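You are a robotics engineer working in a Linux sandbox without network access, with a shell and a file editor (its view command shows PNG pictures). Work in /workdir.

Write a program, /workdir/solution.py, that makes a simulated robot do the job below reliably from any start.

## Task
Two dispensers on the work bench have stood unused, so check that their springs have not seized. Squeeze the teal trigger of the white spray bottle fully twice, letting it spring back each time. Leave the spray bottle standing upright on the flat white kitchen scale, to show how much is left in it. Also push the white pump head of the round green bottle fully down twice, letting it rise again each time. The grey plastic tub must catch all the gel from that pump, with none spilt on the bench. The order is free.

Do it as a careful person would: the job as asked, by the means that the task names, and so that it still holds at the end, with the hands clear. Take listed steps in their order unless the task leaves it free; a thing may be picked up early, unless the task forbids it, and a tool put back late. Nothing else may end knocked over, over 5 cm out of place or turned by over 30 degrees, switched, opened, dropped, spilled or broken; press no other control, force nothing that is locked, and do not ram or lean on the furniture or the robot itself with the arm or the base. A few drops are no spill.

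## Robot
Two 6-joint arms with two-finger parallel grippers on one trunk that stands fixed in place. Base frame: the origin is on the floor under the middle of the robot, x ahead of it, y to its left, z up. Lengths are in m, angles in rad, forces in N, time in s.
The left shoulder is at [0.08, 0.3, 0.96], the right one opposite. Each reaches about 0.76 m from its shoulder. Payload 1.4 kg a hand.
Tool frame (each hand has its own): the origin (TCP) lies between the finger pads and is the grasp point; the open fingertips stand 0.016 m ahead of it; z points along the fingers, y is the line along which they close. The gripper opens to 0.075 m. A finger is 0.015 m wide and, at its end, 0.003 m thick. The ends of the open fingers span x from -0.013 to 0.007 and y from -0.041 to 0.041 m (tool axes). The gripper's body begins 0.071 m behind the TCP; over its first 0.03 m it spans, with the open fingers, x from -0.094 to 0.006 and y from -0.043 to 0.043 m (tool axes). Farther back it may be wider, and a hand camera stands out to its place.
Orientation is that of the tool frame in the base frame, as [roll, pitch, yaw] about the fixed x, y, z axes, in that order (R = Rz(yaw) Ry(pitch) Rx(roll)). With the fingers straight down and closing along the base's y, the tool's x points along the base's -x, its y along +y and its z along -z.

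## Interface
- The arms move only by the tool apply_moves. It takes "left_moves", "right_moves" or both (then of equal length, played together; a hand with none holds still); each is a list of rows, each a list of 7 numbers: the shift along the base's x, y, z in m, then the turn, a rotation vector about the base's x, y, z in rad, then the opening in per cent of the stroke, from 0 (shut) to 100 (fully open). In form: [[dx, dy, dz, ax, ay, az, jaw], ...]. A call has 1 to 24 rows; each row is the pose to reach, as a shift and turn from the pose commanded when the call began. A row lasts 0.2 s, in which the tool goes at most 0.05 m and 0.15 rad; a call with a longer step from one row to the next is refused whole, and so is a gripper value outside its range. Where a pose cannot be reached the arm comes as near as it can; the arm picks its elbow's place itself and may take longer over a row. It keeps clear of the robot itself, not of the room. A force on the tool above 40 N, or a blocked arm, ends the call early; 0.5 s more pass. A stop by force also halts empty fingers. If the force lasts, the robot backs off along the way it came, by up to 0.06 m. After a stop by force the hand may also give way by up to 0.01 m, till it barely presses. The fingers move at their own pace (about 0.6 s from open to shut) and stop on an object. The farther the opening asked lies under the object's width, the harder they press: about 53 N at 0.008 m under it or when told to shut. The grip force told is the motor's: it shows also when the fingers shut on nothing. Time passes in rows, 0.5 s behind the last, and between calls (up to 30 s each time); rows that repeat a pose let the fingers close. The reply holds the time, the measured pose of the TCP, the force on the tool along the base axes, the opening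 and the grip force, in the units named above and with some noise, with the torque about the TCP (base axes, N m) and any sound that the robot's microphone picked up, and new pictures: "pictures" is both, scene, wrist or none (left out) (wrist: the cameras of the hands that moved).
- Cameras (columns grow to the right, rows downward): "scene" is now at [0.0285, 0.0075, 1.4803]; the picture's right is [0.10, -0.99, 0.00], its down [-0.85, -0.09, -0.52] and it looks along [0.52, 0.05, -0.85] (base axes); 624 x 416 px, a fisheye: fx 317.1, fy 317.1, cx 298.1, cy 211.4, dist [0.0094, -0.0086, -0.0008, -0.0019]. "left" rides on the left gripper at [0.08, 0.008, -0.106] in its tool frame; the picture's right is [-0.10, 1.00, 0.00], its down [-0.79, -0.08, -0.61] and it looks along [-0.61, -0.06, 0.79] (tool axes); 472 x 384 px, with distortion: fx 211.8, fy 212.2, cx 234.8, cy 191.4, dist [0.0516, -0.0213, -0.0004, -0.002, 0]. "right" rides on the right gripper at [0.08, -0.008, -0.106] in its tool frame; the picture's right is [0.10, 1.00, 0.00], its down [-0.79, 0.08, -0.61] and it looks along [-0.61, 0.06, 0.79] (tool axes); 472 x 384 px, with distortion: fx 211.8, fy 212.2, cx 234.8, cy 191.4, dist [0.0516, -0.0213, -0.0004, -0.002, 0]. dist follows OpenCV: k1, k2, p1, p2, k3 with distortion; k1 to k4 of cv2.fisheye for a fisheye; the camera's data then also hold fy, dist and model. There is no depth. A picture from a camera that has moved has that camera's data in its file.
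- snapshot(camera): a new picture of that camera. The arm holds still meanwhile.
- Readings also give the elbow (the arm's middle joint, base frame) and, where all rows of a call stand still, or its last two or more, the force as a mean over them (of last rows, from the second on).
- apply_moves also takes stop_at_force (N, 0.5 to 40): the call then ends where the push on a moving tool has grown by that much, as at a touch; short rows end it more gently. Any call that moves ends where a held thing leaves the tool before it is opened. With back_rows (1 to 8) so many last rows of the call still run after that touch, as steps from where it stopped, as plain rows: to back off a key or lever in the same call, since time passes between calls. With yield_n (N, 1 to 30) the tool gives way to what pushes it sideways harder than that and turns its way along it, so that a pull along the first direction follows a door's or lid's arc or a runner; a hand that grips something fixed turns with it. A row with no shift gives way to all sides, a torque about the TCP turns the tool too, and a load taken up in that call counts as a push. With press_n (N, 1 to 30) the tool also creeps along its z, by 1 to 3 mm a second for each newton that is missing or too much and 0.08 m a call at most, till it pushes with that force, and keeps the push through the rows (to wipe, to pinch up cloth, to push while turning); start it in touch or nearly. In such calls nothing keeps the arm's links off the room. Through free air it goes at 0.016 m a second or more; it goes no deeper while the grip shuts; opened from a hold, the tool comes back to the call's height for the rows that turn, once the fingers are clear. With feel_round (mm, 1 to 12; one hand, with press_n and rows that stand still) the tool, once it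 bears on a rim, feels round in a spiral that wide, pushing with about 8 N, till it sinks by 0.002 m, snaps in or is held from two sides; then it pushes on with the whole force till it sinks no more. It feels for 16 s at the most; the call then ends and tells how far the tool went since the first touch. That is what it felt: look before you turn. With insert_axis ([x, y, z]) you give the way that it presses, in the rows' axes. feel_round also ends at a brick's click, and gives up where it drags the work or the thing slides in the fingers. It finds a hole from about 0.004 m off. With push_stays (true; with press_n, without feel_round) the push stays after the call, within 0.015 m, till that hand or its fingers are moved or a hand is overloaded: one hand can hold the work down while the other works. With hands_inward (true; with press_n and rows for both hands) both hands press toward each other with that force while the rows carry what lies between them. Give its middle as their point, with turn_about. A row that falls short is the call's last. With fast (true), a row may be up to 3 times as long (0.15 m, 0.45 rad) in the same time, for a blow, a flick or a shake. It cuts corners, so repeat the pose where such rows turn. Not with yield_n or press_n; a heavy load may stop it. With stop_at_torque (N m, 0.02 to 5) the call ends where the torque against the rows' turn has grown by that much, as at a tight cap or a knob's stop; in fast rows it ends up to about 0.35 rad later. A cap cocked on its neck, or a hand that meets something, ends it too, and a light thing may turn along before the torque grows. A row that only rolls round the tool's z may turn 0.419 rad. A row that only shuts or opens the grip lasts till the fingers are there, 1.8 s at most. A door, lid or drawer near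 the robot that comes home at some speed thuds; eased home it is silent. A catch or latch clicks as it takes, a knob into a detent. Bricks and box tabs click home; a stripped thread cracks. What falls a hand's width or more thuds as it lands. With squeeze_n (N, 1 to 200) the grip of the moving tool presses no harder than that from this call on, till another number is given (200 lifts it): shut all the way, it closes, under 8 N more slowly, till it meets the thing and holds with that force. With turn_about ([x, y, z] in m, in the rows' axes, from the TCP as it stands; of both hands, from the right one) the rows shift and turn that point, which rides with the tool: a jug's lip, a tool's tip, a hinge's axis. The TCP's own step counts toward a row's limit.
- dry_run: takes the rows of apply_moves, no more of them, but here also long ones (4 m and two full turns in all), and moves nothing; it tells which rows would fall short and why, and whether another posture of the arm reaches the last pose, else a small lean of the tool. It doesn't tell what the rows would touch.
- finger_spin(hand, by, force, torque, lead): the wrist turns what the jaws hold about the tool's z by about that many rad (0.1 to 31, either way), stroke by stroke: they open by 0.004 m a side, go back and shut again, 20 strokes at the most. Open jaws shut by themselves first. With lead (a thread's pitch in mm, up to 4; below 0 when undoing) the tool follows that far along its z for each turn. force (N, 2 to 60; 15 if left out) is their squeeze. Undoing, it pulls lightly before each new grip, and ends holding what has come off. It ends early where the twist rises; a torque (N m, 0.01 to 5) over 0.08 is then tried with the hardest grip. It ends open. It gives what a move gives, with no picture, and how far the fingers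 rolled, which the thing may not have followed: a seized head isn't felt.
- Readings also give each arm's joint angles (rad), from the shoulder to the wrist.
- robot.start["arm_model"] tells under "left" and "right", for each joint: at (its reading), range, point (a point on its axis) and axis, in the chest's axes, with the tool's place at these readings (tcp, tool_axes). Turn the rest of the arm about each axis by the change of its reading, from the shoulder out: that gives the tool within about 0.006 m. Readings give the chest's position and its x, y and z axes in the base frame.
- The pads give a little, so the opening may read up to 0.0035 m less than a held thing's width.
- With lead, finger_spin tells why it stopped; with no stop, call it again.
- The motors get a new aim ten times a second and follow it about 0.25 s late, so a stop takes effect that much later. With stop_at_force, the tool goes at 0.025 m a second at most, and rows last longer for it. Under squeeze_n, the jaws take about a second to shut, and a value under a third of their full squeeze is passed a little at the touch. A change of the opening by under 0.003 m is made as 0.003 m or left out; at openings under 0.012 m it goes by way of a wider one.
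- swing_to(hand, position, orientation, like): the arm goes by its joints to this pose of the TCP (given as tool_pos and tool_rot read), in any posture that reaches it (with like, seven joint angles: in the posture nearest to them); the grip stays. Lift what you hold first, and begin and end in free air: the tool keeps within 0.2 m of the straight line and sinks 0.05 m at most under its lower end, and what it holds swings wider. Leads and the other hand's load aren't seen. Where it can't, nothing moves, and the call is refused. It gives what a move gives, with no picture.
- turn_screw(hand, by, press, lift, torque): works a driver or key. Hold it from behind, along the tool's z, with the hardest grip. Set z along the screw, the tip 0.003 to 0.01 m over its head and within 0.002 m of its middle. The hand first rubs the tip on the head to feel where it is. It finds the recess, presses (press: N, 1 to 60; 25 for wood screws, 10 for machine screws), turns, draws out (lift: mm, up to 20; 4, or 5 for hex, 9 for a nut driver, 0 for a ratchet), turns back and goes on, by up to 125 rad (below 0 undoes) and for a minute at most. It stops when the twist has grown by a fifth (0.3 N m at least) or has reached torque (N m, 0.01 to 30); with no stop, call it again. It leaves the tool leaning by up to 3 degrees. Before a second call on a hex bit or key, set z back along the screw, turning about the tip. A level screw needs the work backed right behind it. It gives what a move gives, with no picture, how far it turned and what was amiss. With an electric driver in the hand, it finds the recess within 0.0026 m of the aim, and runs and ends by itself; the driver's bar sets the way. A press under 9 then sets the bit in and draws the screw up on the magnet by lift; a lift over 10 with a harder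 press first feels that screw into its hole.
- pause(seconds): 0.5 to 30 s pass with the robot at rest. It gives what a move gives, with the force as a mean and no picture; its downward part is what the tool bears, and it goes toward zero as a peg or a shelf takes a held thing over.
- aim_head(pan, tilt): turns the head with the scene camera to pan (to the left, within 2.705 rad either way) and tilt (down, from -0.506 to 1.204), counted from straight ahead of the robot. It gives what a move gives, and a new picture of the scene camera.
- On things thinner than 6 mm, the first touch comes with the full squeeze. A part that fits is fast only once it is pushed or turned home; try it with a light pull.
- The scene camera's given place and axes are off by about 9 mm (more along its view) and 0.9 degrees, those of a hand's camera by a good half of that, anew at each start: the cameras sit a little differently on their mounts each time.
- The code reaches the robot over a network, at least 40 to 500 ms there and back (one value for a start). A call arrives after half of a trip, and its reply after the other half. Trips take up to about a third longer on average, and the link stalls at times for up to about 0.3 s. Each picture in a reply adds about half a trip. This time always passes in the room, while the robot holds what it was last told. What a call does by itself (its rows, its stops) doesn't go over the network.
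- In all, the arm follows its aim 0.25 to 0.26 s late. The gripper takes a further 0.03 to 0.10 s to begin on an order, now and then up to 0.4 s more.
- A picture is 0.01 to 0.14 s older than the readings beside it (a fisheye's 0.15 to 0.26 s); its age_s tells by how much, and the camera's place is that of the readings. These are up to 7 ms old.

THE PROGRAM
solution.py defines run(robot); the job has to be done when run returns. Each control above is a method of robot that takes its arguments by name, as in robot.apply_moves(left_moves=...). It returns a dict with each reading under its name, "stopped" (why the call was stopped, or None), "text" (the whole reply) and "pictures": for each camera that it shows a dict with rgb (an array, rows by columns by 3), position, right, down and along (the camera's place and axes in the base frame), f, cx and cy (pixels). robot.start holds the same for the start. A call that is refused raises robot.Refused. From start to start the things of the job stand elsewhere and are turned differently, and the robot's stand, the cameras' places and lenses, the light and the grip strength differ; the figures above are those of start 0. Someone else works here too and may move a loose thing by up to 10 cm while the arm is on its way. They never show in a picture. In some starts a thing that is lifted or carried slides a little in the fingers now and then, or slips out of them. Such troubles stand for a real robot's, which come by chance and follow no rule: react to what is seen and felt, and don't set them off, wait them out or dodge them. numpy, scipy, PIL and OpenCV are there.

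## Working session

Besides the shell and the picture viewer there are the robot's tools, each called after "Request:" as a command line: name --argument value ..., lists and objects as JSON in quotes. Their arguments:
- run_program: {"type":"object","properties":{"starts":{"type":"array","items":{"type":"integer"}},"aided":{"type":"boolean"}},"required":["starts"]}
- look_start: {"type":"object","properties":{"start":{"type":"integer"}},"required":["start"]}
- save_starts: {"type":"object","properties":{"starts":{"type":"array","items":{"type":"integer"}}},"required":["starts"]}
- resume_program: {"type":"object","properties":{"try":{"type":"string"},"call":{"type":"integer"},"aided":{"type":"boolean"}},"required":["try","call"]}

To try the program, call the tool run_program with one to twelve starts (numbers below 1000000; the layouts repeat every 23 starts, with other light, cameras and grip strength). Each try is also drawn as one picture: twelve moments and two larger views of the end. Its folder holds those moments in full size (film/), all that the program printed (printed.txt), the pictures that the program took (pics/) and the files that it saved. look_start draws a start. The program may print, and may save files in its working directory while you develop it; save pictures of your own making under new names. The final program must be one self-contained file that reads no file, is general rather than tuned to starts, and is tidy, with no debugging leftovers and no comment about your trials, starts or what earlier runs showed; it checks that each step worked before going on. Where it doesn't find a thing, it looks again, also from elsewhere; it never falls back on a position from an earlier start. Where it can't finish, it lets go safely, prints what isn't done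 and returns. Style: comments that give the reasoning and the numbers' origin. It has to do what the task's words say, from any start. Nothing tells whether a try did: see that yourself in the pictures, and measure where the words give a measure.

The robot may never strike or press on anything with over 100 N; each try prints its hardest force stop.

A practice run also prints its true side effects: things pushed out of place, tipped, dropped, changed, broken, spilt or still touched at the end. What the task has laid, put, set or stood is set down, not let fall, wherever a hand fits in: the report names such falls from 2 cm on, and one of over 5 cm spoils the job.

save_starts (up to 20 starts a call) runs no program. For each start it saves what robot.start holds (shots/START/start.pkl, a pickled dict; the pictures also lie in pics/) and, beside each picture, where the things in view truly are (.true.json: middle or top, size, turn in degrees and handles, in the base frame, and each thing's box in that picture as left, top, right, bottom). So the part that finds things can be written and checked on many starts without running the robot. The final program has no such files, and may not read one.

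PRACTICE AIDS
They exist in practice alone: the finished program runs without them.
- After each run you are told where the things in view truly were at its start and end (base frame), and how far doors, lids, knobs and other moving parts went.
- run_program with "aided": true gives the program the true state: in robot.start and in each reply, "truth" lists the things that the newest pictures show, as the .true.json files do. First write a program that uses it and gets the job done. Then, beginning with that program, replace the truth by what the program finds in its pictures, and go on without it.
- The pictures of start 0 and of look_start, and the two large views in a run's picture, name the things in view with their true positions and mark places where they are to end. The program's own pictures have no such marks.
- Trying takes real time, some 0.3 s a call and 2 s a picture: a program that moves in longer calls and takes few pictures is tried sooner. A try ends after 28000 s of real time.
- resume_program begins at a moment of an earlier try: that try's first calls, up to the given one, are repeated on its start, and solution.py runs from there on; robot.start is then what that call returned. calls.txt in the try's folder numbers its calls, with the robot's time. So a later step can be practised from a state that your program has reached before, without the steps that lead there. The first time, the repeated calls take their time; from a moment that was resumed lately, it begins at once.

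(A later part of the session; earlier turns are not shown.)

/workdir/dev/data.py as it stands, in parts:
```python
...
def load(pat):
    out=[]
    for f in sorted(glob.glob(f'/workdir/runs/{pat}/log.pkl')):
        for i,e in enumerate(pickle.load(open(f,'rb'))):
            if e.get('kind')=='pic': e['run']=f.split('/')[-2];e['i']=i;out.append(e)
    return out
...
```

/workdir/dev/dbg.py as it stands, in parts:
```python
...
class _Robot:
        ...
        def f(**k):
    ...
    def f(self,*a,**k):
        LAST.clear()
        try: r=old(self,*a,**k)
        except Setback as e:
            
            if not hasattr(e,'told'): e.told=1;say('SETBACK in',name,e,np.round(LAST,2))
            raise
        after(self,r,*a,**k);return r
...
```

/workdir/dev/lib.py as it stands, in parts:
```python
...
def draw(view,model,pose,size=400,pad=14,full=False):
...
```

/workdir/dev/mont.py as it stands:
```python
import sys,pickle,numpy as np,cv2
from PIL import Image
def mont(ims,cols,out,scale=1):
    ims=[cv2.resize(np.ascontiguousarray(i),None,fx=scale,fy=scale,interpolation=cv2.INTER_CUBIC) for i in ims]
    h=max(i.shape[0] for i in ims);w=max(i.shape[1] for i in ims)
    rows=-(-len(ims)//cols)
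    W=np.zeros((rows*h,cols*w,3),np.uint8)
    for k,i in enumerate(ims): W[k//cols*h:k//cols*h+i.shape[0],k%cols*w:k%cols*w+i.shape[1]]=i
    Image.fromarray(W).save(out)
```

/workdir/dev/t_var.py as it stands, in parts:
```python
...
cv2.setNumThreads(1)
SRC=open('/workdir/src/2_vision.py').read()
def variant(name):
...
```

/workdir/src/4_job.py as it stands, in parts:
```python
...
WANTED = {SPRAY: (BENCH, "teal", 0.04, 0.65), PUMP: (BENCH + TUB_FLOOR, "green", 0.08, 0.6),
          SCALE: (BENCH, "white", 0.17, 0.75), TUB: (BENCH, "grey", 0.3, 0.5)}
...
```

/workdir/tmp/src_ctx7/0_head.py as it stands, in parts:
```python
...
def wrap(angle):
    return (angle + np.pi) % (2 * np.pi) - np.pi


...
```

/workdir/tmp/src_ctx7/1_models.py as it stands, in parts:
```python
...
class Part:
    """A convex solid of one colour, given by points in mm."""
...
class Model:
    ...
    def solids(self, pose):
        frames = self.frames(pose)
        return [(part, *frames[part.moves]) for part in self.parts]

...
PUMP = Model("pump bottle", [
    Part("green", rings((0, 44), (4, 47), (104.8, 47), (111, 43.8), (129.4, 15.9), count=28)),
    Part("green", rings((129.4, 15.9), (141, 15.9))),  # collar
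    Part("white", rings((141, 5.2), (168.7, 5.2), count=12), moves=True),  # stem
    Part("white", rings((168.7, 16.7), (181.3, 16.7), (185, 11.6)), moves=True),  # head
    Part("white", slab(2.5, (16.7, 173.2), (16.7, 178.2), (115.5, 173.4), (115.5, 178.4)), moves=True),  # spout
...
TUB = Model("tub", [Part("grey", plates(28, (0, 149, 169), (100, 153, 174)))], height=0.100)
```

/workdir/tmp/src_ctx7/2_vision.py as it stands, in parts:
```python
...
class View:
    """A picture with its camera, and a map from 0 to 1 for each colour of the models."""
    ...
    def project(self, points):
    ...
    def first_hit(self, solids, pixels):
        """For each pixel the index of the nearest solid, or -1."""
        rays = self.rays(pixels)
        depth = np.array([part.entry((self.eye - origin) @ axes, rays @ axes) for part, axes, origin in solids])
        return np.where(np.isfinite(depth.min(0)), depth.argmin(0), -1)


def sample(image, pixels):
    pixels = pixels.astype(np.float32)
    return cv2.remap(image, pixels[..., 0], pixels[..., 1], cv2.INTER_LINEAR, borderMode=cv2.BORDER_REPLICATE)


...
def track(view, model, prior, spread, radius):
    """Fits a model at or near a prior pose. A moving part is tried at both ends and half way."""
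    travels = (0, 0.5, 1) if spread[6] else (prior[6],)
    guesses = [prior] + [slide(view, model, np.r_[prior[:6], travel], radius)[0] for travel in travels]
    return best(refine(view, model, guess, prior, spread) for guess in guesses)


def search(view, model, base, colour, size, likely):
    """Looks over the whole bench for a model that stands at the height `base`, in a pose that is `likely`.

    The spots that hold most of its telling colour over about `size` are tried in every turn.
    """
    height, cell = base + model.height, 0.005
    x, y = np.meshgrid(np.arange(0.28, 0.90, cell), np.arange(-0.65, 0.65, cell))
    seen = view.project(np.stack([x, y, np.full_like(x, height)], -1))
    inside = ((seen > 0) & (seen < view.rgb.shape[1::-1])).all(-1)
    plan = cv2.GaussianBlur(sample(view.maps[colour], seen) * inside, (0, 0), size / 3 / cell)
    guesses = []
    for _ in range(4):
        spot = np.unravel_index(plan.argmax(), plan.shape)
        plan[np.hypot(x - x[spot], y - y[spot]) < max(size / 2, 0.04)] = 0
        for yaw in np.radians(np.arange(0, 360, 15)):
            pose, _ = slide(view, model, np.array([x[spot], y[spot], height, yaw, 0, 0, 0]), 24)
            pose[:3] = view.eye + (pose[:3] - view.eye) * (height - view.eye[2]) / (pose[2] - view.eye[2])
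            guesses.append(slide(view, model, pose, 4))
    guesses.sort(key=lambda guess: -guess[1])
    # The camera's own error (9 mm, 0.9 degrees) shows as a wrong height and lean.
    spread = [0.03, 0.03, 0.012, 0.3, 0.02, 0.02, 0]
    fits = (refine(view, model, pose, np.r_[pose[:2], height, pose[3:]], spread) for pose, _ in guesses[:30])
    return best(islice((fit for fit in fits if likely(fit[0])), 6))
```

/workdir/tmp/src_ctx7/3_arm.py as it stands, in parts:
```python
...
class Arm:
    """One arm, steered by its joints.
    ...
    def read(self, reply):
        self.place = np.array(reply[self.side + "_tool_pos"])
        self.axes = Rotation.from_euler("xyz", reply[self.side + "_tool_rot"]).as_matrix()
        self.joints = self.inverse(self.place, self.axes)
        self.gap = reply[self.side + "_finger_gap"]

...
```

```bash
cd /workdir && python sum.py 038 | grep -v "^ *$" | uniq | cut -c1-300; sed -n 1,75p runs/038_start22/trace.txt | cut -c1-200; grep -E "sight pump" runs/038_start19/trace.txt | cut -c1-220
```

```text
038_start19 calls 135 low {'pump': 0.84, 'spray': 0.64} | done
  pump 0.71/0.74@115 0.80/0.84@129 0.87/0.87@133 0.85/0.91@136 0.94/0.94@137 0.93/0.95@141 | 0.69/0.72@114 0.80/0.83@129 0.84/0.88@133 0.82/0.89@137 0.87/0.92@138 0.87/0.95@142 |
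   [ 38 -183 0 ] in(0,-50) gap30.7 L9.0 s3.8 L8.8 s-0.8 L8.6 s-0.4 L8.4 s-0.9 L8.6 s-1.0 DOWN[ 7 4 15 ] T0.0 [-1 0 -0 ] in(90,42) gap51.0 click gap52.3 click [-0 0 -0 ]
038_start22 calls 191 low {'pump': 0.84, 'spray': 0.71} | done
  pump 0.97/1.00@109 0.95/1.00@124 | 0.97/1.00@110 0.96/1.00@127 |
   !! 24 32.2 SETBACK in pump the spout is not seen to be over the tub []
   !! 43 58.0 SETBACK in pump the spout is not seen to be over the tub []
   !! 62 83.6 SETBACK in pump the spout is not seen to be over the tub []
 [ -81 -205 -0 ] in(0,-38) gap30.0 L8.6 s4.8 L8.3 s0.7 L8.5 s-0.8 L8.3 s-0.5 L8.3 s-1.2 L8.2 s-0.6 DOWN[ 5 2 17 ] T0.0 [-3 -1 -0 ] in(90,31) gap52.5 click gap52.5 click [-3 2 -0 ]
  0   0.0   forget left
  0   0.0   forget right
  3   2.4 mount left [-7.9 -2.3  1.5] [1.]
  8  10.3 mount right [-3.7 -0.2  6.6] [0.99]
 12  17.1 scene [-0.88 -0.53] 
            pump  true [ 0.57  -0.2    1.004] yaw 0 tilt 0 | off [ 2 -7  2 -5 -2  4] trav 0.00/-0.00 
            tub true [ 0.57 -0.25  0.96] yaw 0 tilt 0 | off [  -2 -118    7  -11    2   -6] trav 0.00/0.00
 15  25.1   sight pump  [0.93 0.93] true [ 0.57  -0.2    1.004] yaw 0 tilt 0 | off [  -4   -7    5   13  -40 -103] trav 0.00/-0.00 tcp [ -2.7 -38.9 255.8] gap 0.0  lag 0.004
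 18  28.0   sight pump  [0.92 0.91] true [ 0.57  -0.2    1.004] yaw 0 tilt 0 | off [  -8   -2    7   19  -36 -101] trav 0.01/-0.00 tcp [ -0.3  -5.2 210.6] gap 0.0  lag 0.005
 21  30.6   sight pump  [0.89 0.9 ] true [ 0.57  -0.2    1.004] yaw 0 tilt 0 | off [  -8   -3    8   22  -35 -101] trav 0.01/-0.00 tcp [ -3.2   0.9 210.5] gap 0.0  lag 0.010
 23  32.2   sight pump  [0.86 0.85] true [ 0.57  -0.2    1.004] yaw 0 tilt 0 | off [  -8   -4    8   19  -35 -101] trav 0.02/-0.00 tcp [ -2.4   0.7 215.6] gap 0.0  lag 0.008
 24  32.2 scene [ 0.85  0.57 -0.62] 
            pump  true [ 0.57  -0.2    1.004] yaw 0 tilt 0 | off [ 2 -7  2 -7 -6  9] trav 0.00/-0.00 
            tub true [ 0.57 -0.25  0.96] yaw 0 tilt 0 | off [  -2 -115    7  -10    4   -8] trav 0.00/0.00
 24  32.2    over tub 0.006
 24  32.2 SETBACK in pump the spout is not seen to be over the tub []
 30  43.1 scene [ 0.85  0.51 -0.44] 
            pump  true [ 0.57  -0.2    1.004] yaw 0 tilt 0 | off [  2  -7   2 -10  -4  11] trav 0.00/-0.00 
            tub true [ 0.57 -0.25  0.96] yaw 0 tilt 0 | off [  -3 -115    8  -13   -2  -10] trav 0.00/0.00
 33  49.9   sight pump  [0.92 0.92] true [ 0.57  -0.2    1.004] yaw 0 tilt 0 | off [  -4   -7    5   12  -40 -103] trav 0.00/-0.00 tcp [ -2.  -38.7 253. ] gap 0.0  lag 0.002
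 36  52.9   sight pump  [0.89 0.89] true [ 0.57  -0.2    1.004] yaw 0 tilt 0 | off [  -8   -3    7   18  -36 -101] trav 0.01/-0.00 tcp [ -0.7  -3.9 212.6] gap 0.0  lag 0.005
 39  55.4   sight pump  [0.87 0.87] true [ 0.57  -0.2    1.004] yaw 0 tilt 0 | off [  -9   -3    8   22  -35 -102] trav 0.02/-0.00 tcp [ -1.9  -0.5 208.8] gap 0.0  lag 0.010
 42  58.0   sight pump  [0.92 0.92] true [ 0.57  -0.2    1.004] yaw 0 tilt 0 | off [  -8   -2    8   21  -36 -102] trav 0.02/-0.00 tcp [ -3.1  -0.  213.3] gap 0.0  lag 0.006
 43  58.0 scene [ 0.86  0.58 -0.57] 
            pump  true [ 0.57  -0.2    1.004] yaw 0 tilt 0 | off [ 3 -7  2 -8 -6 12] trav 0.00/-0.00 
            tub true [ 0.57 -0.25  0.96] yaw 0 tilt 0 | off [  -3 -115    8  -13   -2  -11] trav 0.00/0.00
 43  58.0    over tub 0.006
 43  58.0 SETBACK in pump the spout is not seen to be over the tub []
 49  68.9 scene [ 0.85  0.54 -0.41] 
            pump  true [ 0.57  -0.2    1.004] yaw 0 tilt 0 | off [  3  -7   2 -11  -5  13] trav 0.00/-0.00 
            tub true [ 0.57 -0.25  0.96] yaw 0 tilt 0 | off [  -3 -114    8  -12   -7  -12] trav 0.00/0.00
 52  75.7   sight pump  [0.94 0.94] true [ 0.57  -0.2    1.004] yaw 0 tilt 0 | off [  -3   -7    5   14  -39 -102] trav 0.00/-0.00 tcp [ -2.2 -39.  254.1] gap 0.0  lag 0.003
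 55  78.6   sight pump  [0.91 0.91] true [ 0.57  -0.2    1.004] yaw 0 tilt 0 | off [  -8   -3    6   17  -37 -101] trav 0.01/-0.00 tcp [  0.9  -4.8 213.9] gap 0.0  lag 0.006
 58  81.1   sight pump  [0.92 0.9 ] true [ 0.57  -0.2    1.004] yaw 0 tilt 0 | off [  -9   -3    9   25  -35 -101] trav 0.02/-0.00 tcp [ -3.1  -0.  210.3] gap 0.0  lag 0.011
 61  83.6   sight pump  [0.86 0.86] true [ 0.57  -0.2    1.004] yaw 0 tilt 0 | off [  -8   -3    8   19  -36 -100] trav 0.02/-0.00 tcp [ -3.6  -0.  215.5] gap 0.0  lag 0.007
 62  83.6 scene [ 0.85  0.56 -0.58] 
            pump  true [ 0.57  -0.2    1.004] yaw 0 tilt 0 | off [ 3 -7  2 -8 -7 12] trav 0.00/-0.00 
            tub true [ 0.57 -0.25  0.96] yaw 0 tilt 0 | off [  -3 -113    8  -15   -6  -13] trav 0.00/0.00
 62  83.6    over tub 0.008
 62  83.6 SETBACK in pump the spout is not seen to be over the tub []
 68  94.6 scene [ 0.86  0.51 -0.56] 
            pump  true [ 0.57  -0.2    1.004] yaw 0 tilt 0 | off [  3  -7   2 -11  -5  13] trav 0.00/-0.00 
            tub true [ 0.57 -0.25  0.96] yaw 0 tilt 0 | off [  -3 -110    8  -18  -11  -13] trav 0.00/0.00
 71 101.6   sight pump  [0.94 0.94] true [ 0.57  -0.2    1.004] yaw 0 tilt 0 | off [  -3   -7    5   11  -40 -103] trav 0.00/-0.00 tcp [ -2.6 -38.3 254.6] gap 0.0  lag 0.008
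 74 104.6   sight pump  [0.9  0.89] true [ 0.57  -0.2    1.004] yaw 0 tilt 0 | off [  -8   -2    7   20  -37 -103] trav 0.02/-0.00 tcp [  0.6  -4.9 210.4] gap 0.0  lag 0.006
 77 107.3   sight pump  [0.88 0.88] true [ 0.57  -0.2    1.004] yaw 0 tilt 0 | off [  -9   -3    8   22  -35 -101] trav 0.02/-0.00 tcp [ -2.7   0.4 211.4] gap 0.0  lag 0.009
 80 109.9   sight pump  [0.89 0.89] true [ 0.57  -0.2    1.004] yaw 0 tilt 0 | off [  -8   -3    9   22  -35 -102] trav 0.02/-0.00 tcp [ -3.    0.6 212.9] gap 0.0  lag 0.011
 81 109.9 scene [ 0.85  0.56 -0.55] 
            pump  true [ 0.57  -0.2    1.004] yaw 0 tilt 0 | off [  3  -7   2 -10  -6  14] trav 0.00/-0.00 
            tub true [ 0.57 -0.25  0.96] yaw 0 tilt 0 | off [  -3 -105    7  -17   -9  -15] trav 0.00/0.00
 81 109.9    over tub 0.017
 83 114.2   sight pump  [0.86 0.87] true [ 0.57  -0.2    1.004] yaw 0 tilt 0 | off [ -10   -3    3   28  -36 -102] trav 0.51/0.51 tcp [ -2.6   0.5 183.6] gap 0.0  lag 0.052
 85 116.8   sight pump  [0.87 0.89] true [ 0.57  -0.2    1.004] yaw 0 tilt 0 | off [-12  -3  -4  30 -30 -94] trav 0.97/1.00 tcp [ -1.5   1.  177.1] gap 0.0  lag 0.109
 87 119.0   sight pump  [0.87 0.92] true [ 0.57  -0.2    1.004] yaw 0 tilt 0 | off [-12  -4  -9  33 -26 -92] trav 0.95/1.00 tcp [ -0.7   1.1 177.1] gap 0.0  lag 0.124
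 91 124.2   sight pump  [0.86 0.85] true [ 0.57  -0.2    1.004] yaw 0 tilt 0 | off [  -8   -3    8   14  -34 -105] trav 0.01/-0.00 tcp [ -4.4   0.7 219.1] gap 0.0  lag 0.006
 94 126.7   sight pump  [0.87 0.87] true [ 0.57  -0.2    1.004] yaw 0 tilt 0 | off [  -8   -3    7   17  -35 -103] trav 0.01/-0.00 tcp [ -3.2   0.5 216.4] gap 0.0  lag 0.006
 95 126.7 scene [ 0.89  0.55 -0.6 ] 
            pump  true [ 0.57  -0.2    1.004] yaw 0 tilt 0 | off [  2  -7   2 -11  -7  13] trav 0.00/-0.00 
            tub true [ 0.57 -0.25  0.96] yaw 0 tilt 0 | off [ -2 -99   7 -15  -6 -15] trav 0.00/0.00
 95 126.7    over tub 0.023
 97 131.0   sight pump  [0.85 0.83] true [ 0.57  -0.2    1.004] yaw 0 tilt 0 | off [ -11   -3    3   26  -36 -102] trav 0.58/0.58 tcp [ -0.7   0.2 182.8] gap 0.0  lag 0.060
 99 133.6   sight pump  [0.9  0.89] true [ 0.57  -0.2    1.004] yaw 0 tilt 0 | off [-12  -4  -4  27 -29 -95] trav 0.97/1.00 tcp [  0.3   0.7 177.2] gap 0.0  lag 0.110
101 135.8   sight pump  [0.83 0.84] true [ 0.57  -0.2    1.004] yaw 0 tilt 0 | off [-12  -4 -10  29 -25 -91] trav 0.96/1.00 tcp [  1.    0.9 177.3] gap 0.0  lag 0.127
105 141.1   sight pump  [0.91 0.91] true [ 0.57  -0.2    1.004] yaw 0 tilt 0 | off [  -8   -3    8   17  -35 -102] trav 0.01/-0.00 tcp [ -2.7   0.1 212.4] gap 0.0  lag 0.007
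105 141.1 == pump returned
111 150.5 scene [-0.95 -1.  ] 
            spray true [0.49  0.003 1.075] yaw -38 tilt 0 | off [-3 -4  2  2 -4  2] trav 0.00/-0.00 
            scale true [0.53  0.21  0.878] yaw 0 tilt 0 | off [ 4 -6  1 -6  0  0] trav 0.00/0.00
111 150.5    foot on pan [ -64. -205.  -16.] lean [-4.  2.]
111 150.5    ranged h 18 true [0.49  0.003 1.075] yaw -38 tilt 0 | off [-20  -4  19   2  -4   2] trav 0.00/-0.00 on pan [ -81. -205.   -0.] 0.0
114 158.7   sight spray [0.92 0.93] true [0.49  0.003 1.075] yaw -38 tilt 0 | off [-15   1  26  13 -57  -6] trav 0.00/-0.00 tcp [-109.8    4.2  201.6] gap 75.0  
117 162.0   sight spray [0.85 0.9 ] true [0.49  0.003 1.075] yaw -38 tilt 0 | off [-17   1  25   8 -63  -9] trav 0.00/-0.00 tcp [-73.4   1.2 202.5] gap 75.0  
119 163.6   sight spray [0.84 0.81] true [0.49  0.003 1.075] yaw -38 tilt 0 | off [-18   1  24  -2 -68 -11] trav 0.00/-0.00 tcp [-74.2  -0.8 200. ] gap 75.0  
122 166.5   sight spray [0.85 0.85] true [0.49  0.003 1.075] yaw -38 tilt 0 | off [-19   2  23  -7 -71 -14] trav 0.00/-0.00 tcp [-39.6  -0.7 192.6] gap 75.0  
125 169.4   sight spray [0.74 0.73] true [0.49  0.003 1.075] yaw -38 tilt 0 | off [-20   4  18  -9 -69 -17] trav 0.00/-0.00 tcp [  1.5  -1.7 195.4] gap 75.0  
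 13  23.4   sight pump  [0.92 0.92] true [ 0.57  -0.1    1.004] yaw 0 tilt 0 | off [ 10   3  -4 -23 -23 -35] trav 0.00/-0.00 tcp [-19.5 -48.7 262.4] gap 0.0  lag 0.003
 16  26.3   sight pump  [0.82 0.84] true [ 0.57  -0.1    1.004] yaw 0 tilt 0 | off [  7   5  -4 -19 -21 -34] trav 0.00/-0.00 tcp [ -0.4  -2.2 217.7] gap 0.0  lag 0.007
 19  29.0   sight pump  [0.86 0.84] true [ 0.57  -0.1    1.004] yaw 0 tilt 0 | off [  7   5  -3 -22 -21 -36] trav 0.01/-0.00 tcp [ -2.   -0.2 211. ] gap 0.0  lag 0.007
 22  31.5   sight pump  [0.85 0.84] true [ 0.57  -0.1    1.004] yaw 0 tilt 0 | off [  7   5  -3 -26 -22 -36] trav 0.01/-0.00 tcp [ -3.2   1.1 210. ] gap 0.0  lag 0.010
 25  34.9   sight pump  [0.84 0.83] true [ 0.57  -0.1    1.004] yaw 0 tilt 0 | off [  7   5  -6 -31 -20 -35] trav 0.40/0.41 tcp [ -4.3   1.1 184.9] gap 0.0  lag 0.066
 27  37.3   sight pump  [0.81 0.85] true [ 0.57  -0.1    1.004] yaw 0 tilt 0 | off [  6   5  -9 -29 -18 -32] trav 0.71/0.74 tcp [ -3.6   1.5 180.6] gap 0.0  lag 0.115
 29  39.3   sight pump  [0.78 0.85] true [ 0.57  -0.1    1.004] yaw 0 tilt 0 | off [  4   5 -11 -31 -18 -29] trav 0.80/0.84 tcp [ -3.2   1.5 179.3] gap 0.0  lag 0.129
 31  41.5   sight pump  [0.75 0.88] true [ 0.57  -0.1    1.004] yaw 0 tilt 0 | off [  6   6 -12 -42 -28 -10] trav 0.87/0.87 tcp [ -5.    0.6 183.9] gap 8.0  lag 0.133
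 33  43.8   sight pump  [0.84 0.85] true [ 0.57  -0.1    1.004] yaw 0 tilt 0 | off [  5   4 -13 -31 -14 -27] trav 0.85/0.91 tcp [ -3.3   2.5 187.3] gap 15.5  lag 0.136
 35  45.9   sight pump  [0.79 0.9 ] true [ 0.57  -0.1    1.004] yaw 0 tilt 0 | off [  6   5 -16 -46 -24  -7] trav 0.94/0.94 tcp [ -5.    1.4 191.3] gap 24.4  lag 0.137
 37  48.1   sight pump  [0.79 0.9 ] true [ 0.57  -0.1    1.004] yaw 0 tilt 0 | off [  6   5 -17 -49 -21  -7] trav 0.93/0.95 tcp [ -5.1   1.9 195.9] gap 34.0  lag 0.141
 40  52.9   sight pump  [0.86 0.86] true [ 0.57  -0.1    1.004] yaw 0 tilt 0 | off [  7   4  -3 -27 -22 -36] trav 0.00/-0.00 tcp [ -2.9   1.6 214.4] gap 0.0  lag 0.010
 43  56.3   sight pump  [0.84 0.84] true [ 0.57  -0.1    1.004] yaw 0 tilt 0 | off [  6   4  -6 -31 -21 -34] trav 0.39/0.39 tcp [ -1.6   1.9 185.3] gap 0.0  lag 0.066
 45  58.7   sight pump  [0.88 0.91] true [ 0.57  -0.1    1.004] yaw 0 tilt 0 | off [  6   3  -9 -35 -20 -30] trav 0.69/0.72 tcp [ -1.    2.1 181. ] gap 0.0  lag 0.114
 47  60.8   sight pump  [0.88 0.89] true [ 0.57  -0.1    1.004] yaw 0 tilt 0 | off [  5   4 -12 -34 -18 -27] trav 0.80/0.83 tcp [ -0.7   2.3 179.6] gap 0.0  lag 0.129
 49  62.9   sight pump  [0.82 0.86] true [ 0.57  -0.1    1.004] yaw 0 tilt 0 | off [  5   3 -12 -34 -15 -26] trav 0.84/0.88 tcp [ -0.9   2.9 184. ] gap 7.8  lag 0.133
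 51  65.1   sight pump  [0.86 0.89] true [ 0.57  -0.1    1.004] yaw 0 tilt 0 | off [  5   3 -12 -36 -13 -27] trav 0.82/0.89 tcp [ -0.9   3.2 187.8] gap 15.5  lag 0.137
 53  67.4   sight pump  [0.84 0.89] true [ 0.57  -0.1    1.004] yaw 0 tilt 0 | off [  5   3 -14 -27 -14 -26] trav 0.87/0.92 tcp [ -0.8   3.4 191.6] gap 24.4  lag 0.138
 55  69.6   sight pump  [0.85 0.87] true [ 0.57  -0.1    1.004] yaw 0 tilt 0 | off [  6   3 -15 -26 -12 -26] trav 0.87/0.95 tcp [ -1.1   3.8 196.3] gap 34.0  lag 0.142
 59  75.4   sight pump  [0.86 0.85] true [ 0.57  -0.1    1.004] yaw 0 tilt 0 | off [  8   2  -3 -23 -21 -35] trav 0.01/-0.00 tcp [ -3.7   1.9 217.3] gap 0.0  lag 0.003
```

```bash
cd /workdir && cat dev/v1.py; ls dev; cat dev/t_key2.py | head -40
```

```text
import sys,pickle
from lib import *
r=sys.argv[1];L=pickle.load(open(f'/workdir/runs/{r}/log.pkl','rb'))
M={m.name:m for m in(PUMP,TUB,SPRAY,SCALE)}
ims=[]
for n in map(int,sys.argv[2:]):
    e=next(e for e in L if e['kind']=='pic' and e['n']==n)
    v=View(e['pic'])
    best={}
    for f in e['fits']:
        if f[0] in M and (f[0] not in best or f[2]>best[f[0]][2]): best[f[0]]=f
    for f in best.values():
        v.eye,v.axes=f[3],f[4]
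        ims.append(draw(v,M[f[0]],f[1],size=480))
cv2.imwrite('/workdir/m.png',np.hstack([cv2.copyMakeBorder(i,0,480-i.shape[0],0,4,0) for i in ims])[:,:,::-1])
arm.py
base0.py
base1.py
bundle.py
c_body.py
c_flat.py
c_h0.py
c_h1.py
c_hand.py
c_pump.py
c_spray.py
cam.py
data.py
dbg.py
e1.py
e10.py
e11.py
e12.py
e13.py
e14.py
e15.py
e2.py
e3.py
e4.py
e5.py
e6.py
e7.py
e8.py
e9.py
inject.py
kin.py
lib.py
lib1.py
models.py
mont.py
opt.py
setpar.py
t1.py
t_b2.py
t_back.py
t_body.py
t_clear.py
t_crop.py
t_ease.py
t_fin.py
t_flip.py
t_gain.py
t_key.py
t_key2.py
t_lag.py
t_lag2.py
t_lag3.py
t_lean.py
t_lean2.py
t_lift.py
t_low.py
t_moved.py
t_over.py
t_p.py
t_pres.py
t_room.py
t_rows.py
t_search.py
t_slide.py
t_stroke.py
t_travel.py
t_tub.py
t_var.py
t_wr.py
t_wrist.py
v1.py
views.py
vis.py
import sys,pickle,glob,time
from lib import *
for f in('3_arm','4_job'): exec(open(f'/workdir/src/{f}.py').read())
from multiprocessing import Pool
def ratio(v,way):
    k,t=np.median(sample(v.rgb.mean(2),v.project(spot(SCALE,way,TARE_KEY))),axis=1);return round(float(k/t),2),int(t)
def one(d):
    try: L=pickle.load(open(d+'/log.pkl','rb'))
    except Exception: return ''
    E=[e for e in L if e['kind']=='pic' and e['cam']=='scene' and any(f[0]=='scale' for f in e['fits'])]
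    if not E: return ''
    e=E[0];v=View(e['pic']);t0=time.time()
    p,m=search(v,SCALE,.86,'white',.17,lambda p:right_way_round(v,p,None) is not None);t1=time.time()-t0
    out='%s %s %.2f %.1fs'%(d[-11:],None if p is None else (p[:2]*100).round(),m,t1)
    if p is not None:
        p=right_way_round(v,p,None);out+=' yaw %.0f %s %s'%(np.degrees(wrap(p[3])),ratio(v,p),ratio(v,p+np.pi*YAW))
    # every later look: does the key ever show at the wrong end?
    n=w=0
    for e in E[1:]:
        f=max((f for f in e['fits'] if f[0]=='scale'),key=lambda f:f[2])
        if f[2]<.75: continue
        q=right_way_round(View(e['pic']),f[1],None)
        n+=q is not None;w+=q is not None and (np.cos(q[3])<.9 or q[1]>.5)
    return out+' later %d keyed %d wrong %d'%(len(E)-1,n,w)
with Pool(6) as P:
    for o in P.imap(one,sorted(sum((glob.glob(f'/workdir/runs/{p}*') for p in sys.argv[1:]),[]))):
        if o: print(o,flush=True)
```

```bash
cd /workdir/dev && cat lib.py; cat t_tub.py; python v1.py 038_start22 12
```

```text
import os
os.environ['OMP_NUM_THREADS']='1';os.environ['OPENBLAS_NUM_THREADS']='1'
for f in('0_head','1_models','2_vision'): exec(open(f'/workdir/src/{f}.py').read())
from data import *
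from mont import mont
np.set_printoptions(precision=1,suppress=True,linewidth=170)
def tp(e,w):
    p=true_pose(e,w)
    if p is not None: p[6]/={'spray':np.radians(20),'pump':.013}.get(w,1)
    return p
_S={(e['run'],e['cam']):e for e in starts()};_M={}
def mount(e):
    n=e['run'].split('start')[-1];k=(n,e['cam'])
    if k not in _M:
        s=_S[k] if not(e['cam']=='right' and int(n)%23==2) else e
        v=View(s['pic']);v.eye=s['R'].T@(v.eye-s['p']);v.axes=s['R'].T@v.axes;v.screens=[(PALM,np.eye(3),np.array([.003,0,.018]))]
        _M[k]=track(v,fingers(s['gap']),np.zeros(7),[.005,.005,.005,0,0,0,0],36)[0][:3]
    return _M[k]
def view_of(e):
    v=View(e['pic'])
    if e['cam']!='scene':
        v.eye=v.eye-e['R']@mount(e)
        v.screens=[(p,e['R'],e['p']) for p in fingers(e['gap']).parts+[PALM]]
    return v
def draw(view,model,pose,size=400,pad=14,full=False):
    l=Outline(view,model,pose)
    box=np.r_[0,0,view.rgb.shape[1::-1]] if full or l.count==0 else np.r_[np.maximum(l.pixels.min(0)-pad,0),l.pixels.max(0)+pad].astype(int)
    im=view.rgb[box[1]:box[3],box[0]:box[2]].astype(np.uint8);scale=size/max(im.shape[:2])
    im=cv2.resize(im,None,fx=scale,fy=scale,interpolation=cv2.INTER_CUBIC)
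    if l.count:
      for p,c in zip(l.pixels,l.colour):
        q=((p-box[:2]+.5)*scale-.5).round().astype(int)
        cv2.circle(im,tuple(map(int,q)),1,(255,0,0) if c!='teal' else (255,255,0),-1)
    return im if view.fisheye else im[::-1,::-1]
from lib import *
from scipy.optimize import least_squares
E=[e for e in load('009*')+load('013*') if e['cam']=='scene' and e['tag']=='park']
seen={}
for e in E: seen.setdefault(e['run'],e)
E=list(seen.values());V=[]
for e in E:
    v=view_of(e);P=[];Q=[]
    for w,m in(('spray',SPRAY),('pump',PUMP),('scale',SCALE)):
        t=tp(e,w);p,mt=track(v,m,t,[.02,.02,.02,.02,.02,.02,0],16);v.screens+=m.solids(p)
        pts=np.array([[0,0,0],[0,0,m.height+.04]]) if w!='scale' else np.array([[.1,.08,.018],[-.1,.08,.018],[.1,-.08,.018],[-.1,-.08,.018]])
        P.append(v.project(m.locate(p,pts,np.zeros(len(pts),bool))));Q.append(m.locate(t,pts,np.zeros(len(pts),bool)))
    P=np.vstack(P);Q=np.vstack(Q);e0,a0=v.eye.copy(),v.axes.copy()
    def f(x): v.eye=e0+x[:3];v.axes=turn(x[3:])@a0;return np.r_[(v.project(Q)-P).ravel()/.3,x[:3]/.009,x[3:]/.016]
    r=least_squares(f,np.zeros(6));f(r.x);print(e['run'],r.x*1000,'%.2f'%(np.abs(r.fun[:-6]).max()*.3));V.append(v)
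ims=[]
for e,v in list(zip(E,V))[:4]:
    v.screens=[];ims.append(draw(v,TUB,tp(e,'tub'),900))
mont(ims,2,'../tmp/m0.png')
```

View /workdir/m.png

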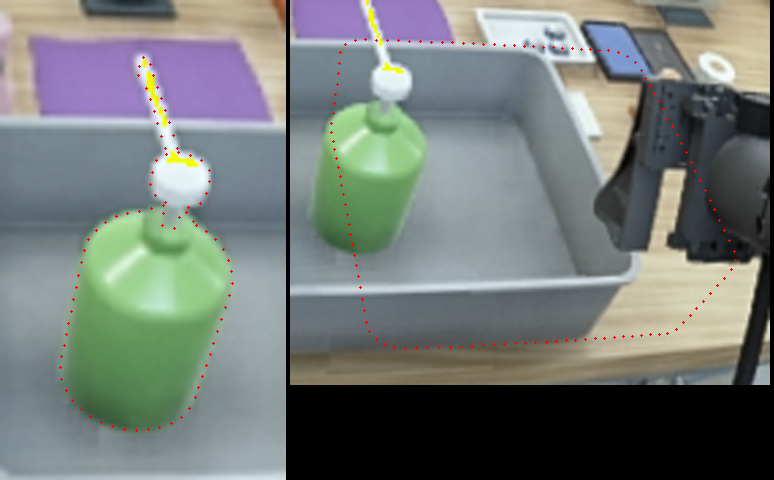

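```bash
cd /workdir/dev && nproc && cat > t_tub2.py <<'E'
import sys,pickle,glob,time
from lib import *
for f in('3_arm','4_job'): exec(open(f'/workdir/src/{f}.py').read())
from multiprocessing import Pool
def arms(L,n):
    out=[]
    for side in('left','right'):
        m=[e for e in L if e['kind']=='move' and e['n']<n][-1]['res']
        a=Arm.__new__(Arm);a.side=side;a.outward=1 if side=='left' else -1;a.shoulder=np.array([.06,.3*a.outward,.96]);a.read(m);out+=a.solids()
    return out
def truth(e,name):
    T=e['truth'];T=T['things'] if isinstance(T,dict) else T
    return next((t for t in T if t['name']==name),None)
def cases():
    C=[]
    for d in sorted(glob.glob('/workdir/runs/0[2-9]*')):
        try: L=pickle.load(open(d+'/log.pkl','rb'))
        except Exception: continue
        E=[e for e in L if e['kind']=='pic' and e['cam']=='scene' and e['truth'] and any(f[0]=='tub' for f in e['fits'])]
        if not E: continue
        e=E[0]
        try: C.append((d.split('/')[-1],e['pic'],arms(L,e['n']),truth(e,'drip tub')['centre'],truth(e,'stain gel pump bottle')['centre']))
        except Exception as x: pass
    return C
def load_cases():
    p='/workdir/tmp/tubcases.pkl'
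    if not os.path.exists(p):
        seen={}
        for c in cases(): seen[c[0].split('start')[1]]=c
        pickle.dump([(n,pic,[(q.colour,q.corners*1000,a,o) for q,a,o in s],t,pp) for n,pic,s,t,pp in seen.values()],open(p,'wb'))
    return pickle.load(open(p,'rb'))
def one(c):
    n,pic,s,t,pp=c
    v=View(pic);v.screens=[(Part(col,k),a,o) for col,k,a,o in s]
    p,m=search(v,PUMP,*WANTED[PUMP][:3],lambda p:True);v.screens+=PUMP.solids(p)
    t0=time.time();q,k=search(v,TUB,*WANTED[TUB][:3],lambda p:True);t1=time.time()-t0
    g,gm=track(v,TUB,np.r_[t[:2],.96,0,0,0,0],[.015,.015,.012,.1,.04,.04,0],14)
    return n,m,np.linalg.norm(p[:2]-pp[:2]),k,np.linalg.norm(q[:2]-t[:2]),np.degrees(wrap(2*q[3])/2),gm,t1
if __name__=='__main__':
    C=load_cases()
    with Pool(6) as P: R=P.map(one,C)
    print(len(R),'pump match min %.2f err max %.3f'%(min(r[1] for r in R),max(r[2] for r in R)),'time %.1f'%np.mean([r[-1] for r in R]))
    print('tub match',np.percentile([r[3] for r in R],[0,5,25,50,100])*100,'at truth',np.percentile([r[6] for r in R],[0,5,25,50,100])*100)
    for r in R:
        if r[4]>.025 or r[3]<r[6]-.05 or abs(r[5])>5: print(r[0],'match %.2f err %.3f yaw %.0f truth-fit %.2f'%r[3:7])
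E
time python t_tub2.py
```

```text
2
72 pump match min 0.75 err max 0.038 time 2.9
tub match [42.3 61.6 79.8 85.1 92.4] at truth [68.  74.9 82.8 84.9 91.6]
021_start23 match 0.88 err 0.029 yaw -0 truth-fit 0.88
022_start28 match 0.72 err 0.013 yaw 0 truth-fit 0.79
024_start34 match 0.80 err 0.005 yaw 1 truth-fit 0.87
025_start48 match 0.81 err 0.027 yaw 0 truth-fit 0.79
026_start56 match 0.76 err 0.027 yaw -1 truth-fit 0.75
032_start60 match 0.54 err 0.025 yaw 0 truth-fit 0.85
034_start82 match 0.87 err 0.002 yaw -0 truth-fit 0.92
035_start95 match 0.42 err 0.018 yaw 90 truth-fit 0.85
036_start96 match 0.48 err 0.083 yaw -87 truth-fit 0.75
036_start99 match 0.86 err 0.029 yaw -1 truth-fit 0.85
038_start19 match 0.68 err 0.005 yaw -1 truth-fit 0.75
038_start22 match 0.53 err 0.118 yaw -1 truth-fit 0.75
real	1m22.346s
user	2m37.276s
sys	0m2.207s
```

```bash
cd /workdir/dev && cat > t_tub3.py <<'E'
from t_tub2 import *
C={c[0]:c for c in load_cases()}
ims=[]
for n in('032_start60','035_start95','036_start96','038_start22'):
    _,pic,s,t,pp=C[n]
    v=View(pic);v.screens=[(Part(col,k),a,o) for col,k,a,o in s]
    cell=.005;x,y=np.meshgrid(np.arange(0.28,0.90,cell),np.arange(-0.65,0.65,cell))
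    seen=v.project(np.stack([x,y,np.full_like(x,.96)],-1))
    t0=time.time();hid=v.first_hit(v.screens,seen.reshape(-1,2)).reshape(x.shape)>=0;print(time.time()-t0)
    row=[sample(v.rgb,seen).clip(0,255).astype(np.uint8)]
    for m in(sample(v.maps['grey'],seen),sample(v.maps['grey'],seen)*~hid):
        plan=cv2.GaussianBlur(m,(0,0),.1/cell);sp=np.unravel_index(plan.argmax(),plan.shape);print(n,x[sp]-t[0],y[sp]-t[1])
        im=np.dstack([m*255]*3).astype(np.uint8);cv2.circle(im,(int(sp[1]),int(sp[0])),3,(255,0,0),-1);row.append(im)
    ims.append(np.hstack([r.transpose(1,0,2)[::-1,::-1] for r in row]))
cv2.imwrite('../m.png',cv2.resize(np.vstack(ims)[:,:,::-1],None,fx=1.6,fy=1.6))
E
python t_tub3.py
```

```text
0.14996981620788574
032_start60 -0.029999999999999805 -0.07499999999999968
032_start60 -0.03499999999999981 -0.05499999999999966
0.17709732055664062
035_start95 -0.054999999999999716 -0.06999999999999967
035_start95 -0.04499999999999971 -0.049999999999999656
0.17690134048461914
036_start96 3.3306690738754696e-16 -0.07999999999999974
036_start96 0.04000000000000037 -0.06499999999999972
0.17984938621520996
038_start22 -0.08999999999999975 -0.10999999999999976
038_start22 -0.09999999999999976 -0.04499999999999971
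```

View /workdir/m.png

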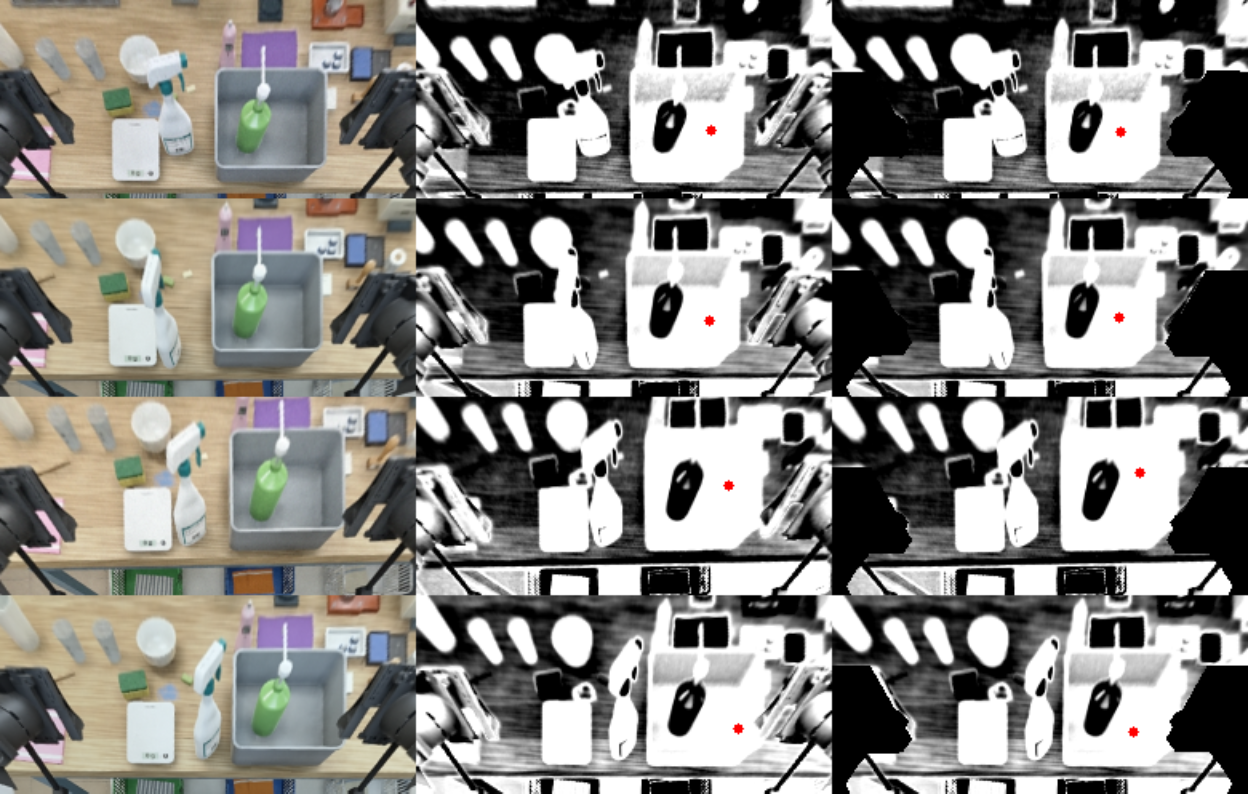

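```bash
cd /workdir && python - <<'E'
p='src/2_vision.py';s=open(p).read()
a='''    guesses = []
    for _ in range(4):'''
b='''    guesses, radius = [], int(max(24, 170 * size))  # a spot may lie half a size off, at about 340 px a metre
    for _ in range(4):'''
assert a in s;s=s.replace(a,b)
a="np.array([x[spot], y[spot], height, yaw, 0, 0, 0]), 24)"
assert a in s;s=s.replace(a,"np.array([x[spot], y[spot], height, yaw, 0, 0, 0]), radius)")
open(p,'w').write(s)
E
cd dev; time python t_tub2.py; cd ..; python - <<'E'
import glob,re,numpy as np
V=[]
for f in glob.glob('runs/0[23]*/trace.txt'):
    T=open(f).read().split('\n')
    for i,l in enumerate(T):
        m=re.search(r'scene \[([^\]]*)\]',l)
        if m and 'tub' in T[min(i+2,len(T)-1)][:20] and 'off' in T[i+2]:
            v=list(map(float,m[1].split()));off=list(map(int,re.search(r'off \[([^\]]*)\]',T[i+2])[1].split()))
            if v[0]>0 and len(v)>=2 and np.hypot(*off[:2])<35 and np.cos(2*off[3]/1000)>.95: V.append((max(map(abs,v[1:])),f[5:17]))
V.sort();print(len(V),V[:14],np.median([v[0] for v in V]))
E
```

```text
72 pump match min 0.75 err max 0.038 time 7.1
tub match [66.3 71.2 80.8 85.2 92.4] at truth [68.  74.9 82.8 84.9 91.6]
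021_start23 match 0.88 err 0.029 yaw -0 truth-fit 0.88
022_start28 match 0.71 err 0.013 yaw 0 truth-fit 0.79
025_start48 match 0.81 err 0.027 yaw 0 truth-fit 0.79
026_start56 match 0.76 err 0.027 yaw -1 truth-fit 0.75
028_start57 match 0.77 err 0.054 yaw -89 truth-fit 0.83
034_start82 match 0.87 err 0.002 yaw -0 truth-fit 0.92
036_start99 match 0.85 err 0.029 yaw -1 truth-fit 0.85
038_start19 match 0.66 err 0.000 yaw -0 truth-fit 0.75
138 [(0.67, '038_start19/'), (0.69, '038_start19/'), (0.72, '036_start96/'), (0.75, '026_start55/'), (0.75, '026_start55/'), (0.77, '022_start28/'), (0.77, '028_start74/'), (0.78, '036_start96/'), (0.79, '024_start30/'), (0.79, '024_start33/'), (0.79, '025_start51/'), (0.79, '026_start56/'), (0.79, '031_start38/'), (0.8, '024_start33/')] 0.87
real	2m14.720s
user	3m52.996s
sys	0m32.116s
```

```bash
cd /workdir/dev && cat > t_tub4.py <<'E'
from t_tub2 import *
import t_tub2
C={c[0]:c for c in load_cases()}
_r=t_tub2.refine
def refine(v,m,p,*a):
    r=_r(v,m,p,*a)
    if m is TUB: print((p*1000).round()[:4],'->',(r[0]*1000).round(),'%.2f'%r[1])
    return r
t_tub2.refine=refine
ims=[]
for n in('028_start57','038_start19'):
    _,pic,s,t,pp=C[n];print(t)
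    v=View(pic);v.screens=[(Part(col,k),a,o) for col,k,a,o in s]
    p,m=search(v,PUMP,*WANTED[PUMP][:3],lambda p:True);v.screens+=PUMP.solids(p)
    q,k=search(v,TUB,*WANTED[TUB][:3],lambda p:True)
    ims.append(draw(v,TUB,q,600))
cv2.imwrite('../m.png',np.hstack([cv2.copyMakeBorder(i,0,600-i.shape[0],0,4,0) for i in ims])[:,:,::-1])
E
python t_tub4.py
```

```text
[0.62, -0.2, 0.91]
[0.57, -0.15, 0.91]
```

View /workdir/m.png

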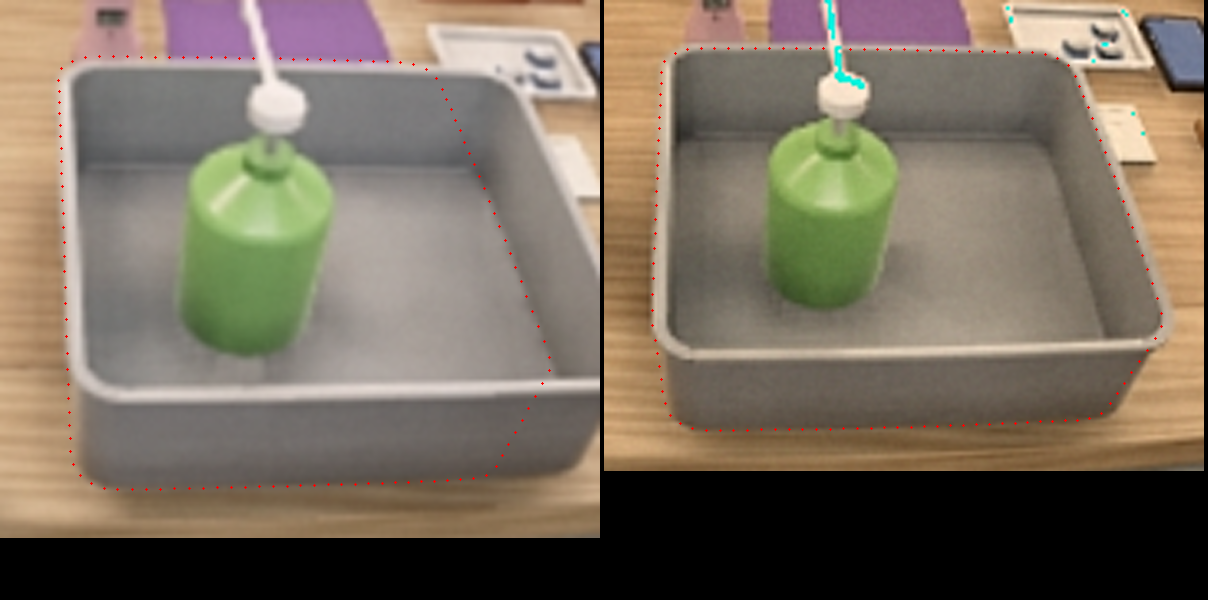

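```bash
cd /workdir/dev && sed -i 's/^t_tub2.refine=refine/import lib;lib.refine=refine/' t_tub4.py && python t_tub4.py
```

```text
[0.62, -0.2, 0.91]
[ 632. -189.  967.    0.] -> [ 622. -187.  974.   10.    9.   -5.    0.] 0.69
[ 632. -189.  967. 3142.] -> [ 622. -187.  974. 3151.    9.   -5.    0.] 0.69
[ 222. -421.  960.    0.] -> [ 221. -420.  960.   14.    0.    0.    0.] 0.44
[ 222. -421.  960. 3142.] -> [ 221. -420.  960. 3155.    0.    0.    0.] 0.44
[ 652. -166.  963. 1571.] -> [ 663. -167.  942. 1580.    1.   19.    0.] 0.77
[ 652. -166.  963. 4712.] -> [ 663. -167.  942. 4721.    1.   19.    0.] 0.77
[0.57, -0.15, 0.91]
[ 577. -154.  961.    0.] -> [ 566. -151.  963.  -36.   -3.   -7.    0.] 0.62
[ 577. -154.  961. 3142.] -> [ 566. -151.  963. 3105.   -3.   -7.    0.] 0.62
[ 578. -153.  955.    0.] -> [ 570. -150.  957.   -7.   -5.    3.    0.] 0.66
[ 578. -153.  955. 3142.] -> [ 570. -150.  957. 3134.   -5.    3.    0.] 0.66
[ 559. -131.  954. 1571.] -> [ 567. -128.  948. 1559.   -1.   -1.    0.] 0.50
[ 559. -131.  954. 4712.] -> [ 567. -128.  948. 4701.   -1.   -1.    0.] 0.50
```

```bash
cd /workdir/dev && cat > t_tub5.py <<'E'
from t_tub2 import *
import lib
_r=lib.refine
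def r2(v,m,p,pr,sp):
    a=_r(v,m,p,pr,sp)
    return _r(v,m,a[0],pr,sp) if m is TUB else a
lib.refine=r2
C=[c for c in load_cases() if c[0] in('028_start57','038_start19','022_start28','036_start96','038_start22')]
for c in C: print(one(c))
E
python t_tub5.py
```

```text
('022_start28', np.float64(0.8023255813953488), np.float64(0.014087707538428057), np.float64(0.7259883306047938), np.float64(0.012692252278116874), np.float64(0.025809397027372623), np.float64(0.797326253341125), 2.4605700969696045)
('028_start57', np.float64(0.7956298030912876), np.float64(0.0161628722453715), np.float64(0.8260181741554196), np.float64(0.014264924788262322), np.float64(0.5134649001252067), np.float64(0.8331730365753174), 2.373021125793457)
('036_start96', np.float64(0.8666436731815338), np.float64(0.013276720588888416), np.float64(0.7275612071940774), np.float64(0.011011507486163934), np.float64(0.6743590834779256), np.float64(0.7524222902629687), 2.064262866973877)
('038_start19', np.float64(0.8494603104805678), np.float64(0.004223762669931942), np.float64(0.7490716806302468), np.float64(0.003198373128185436), np.float64(-0.7621780803132828), np.float64(0.769473980564405), 2.4251949787139893)
('038_start22', np.float64(0.8837209302325582), np.float64(0.007320402656027908), np.float64(0.6839618228991097), np.float64(0.012847546379291325), np.float64(-0.047171228834682014), np.float64(0.7760516552750124), 1.816610336303711)
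```

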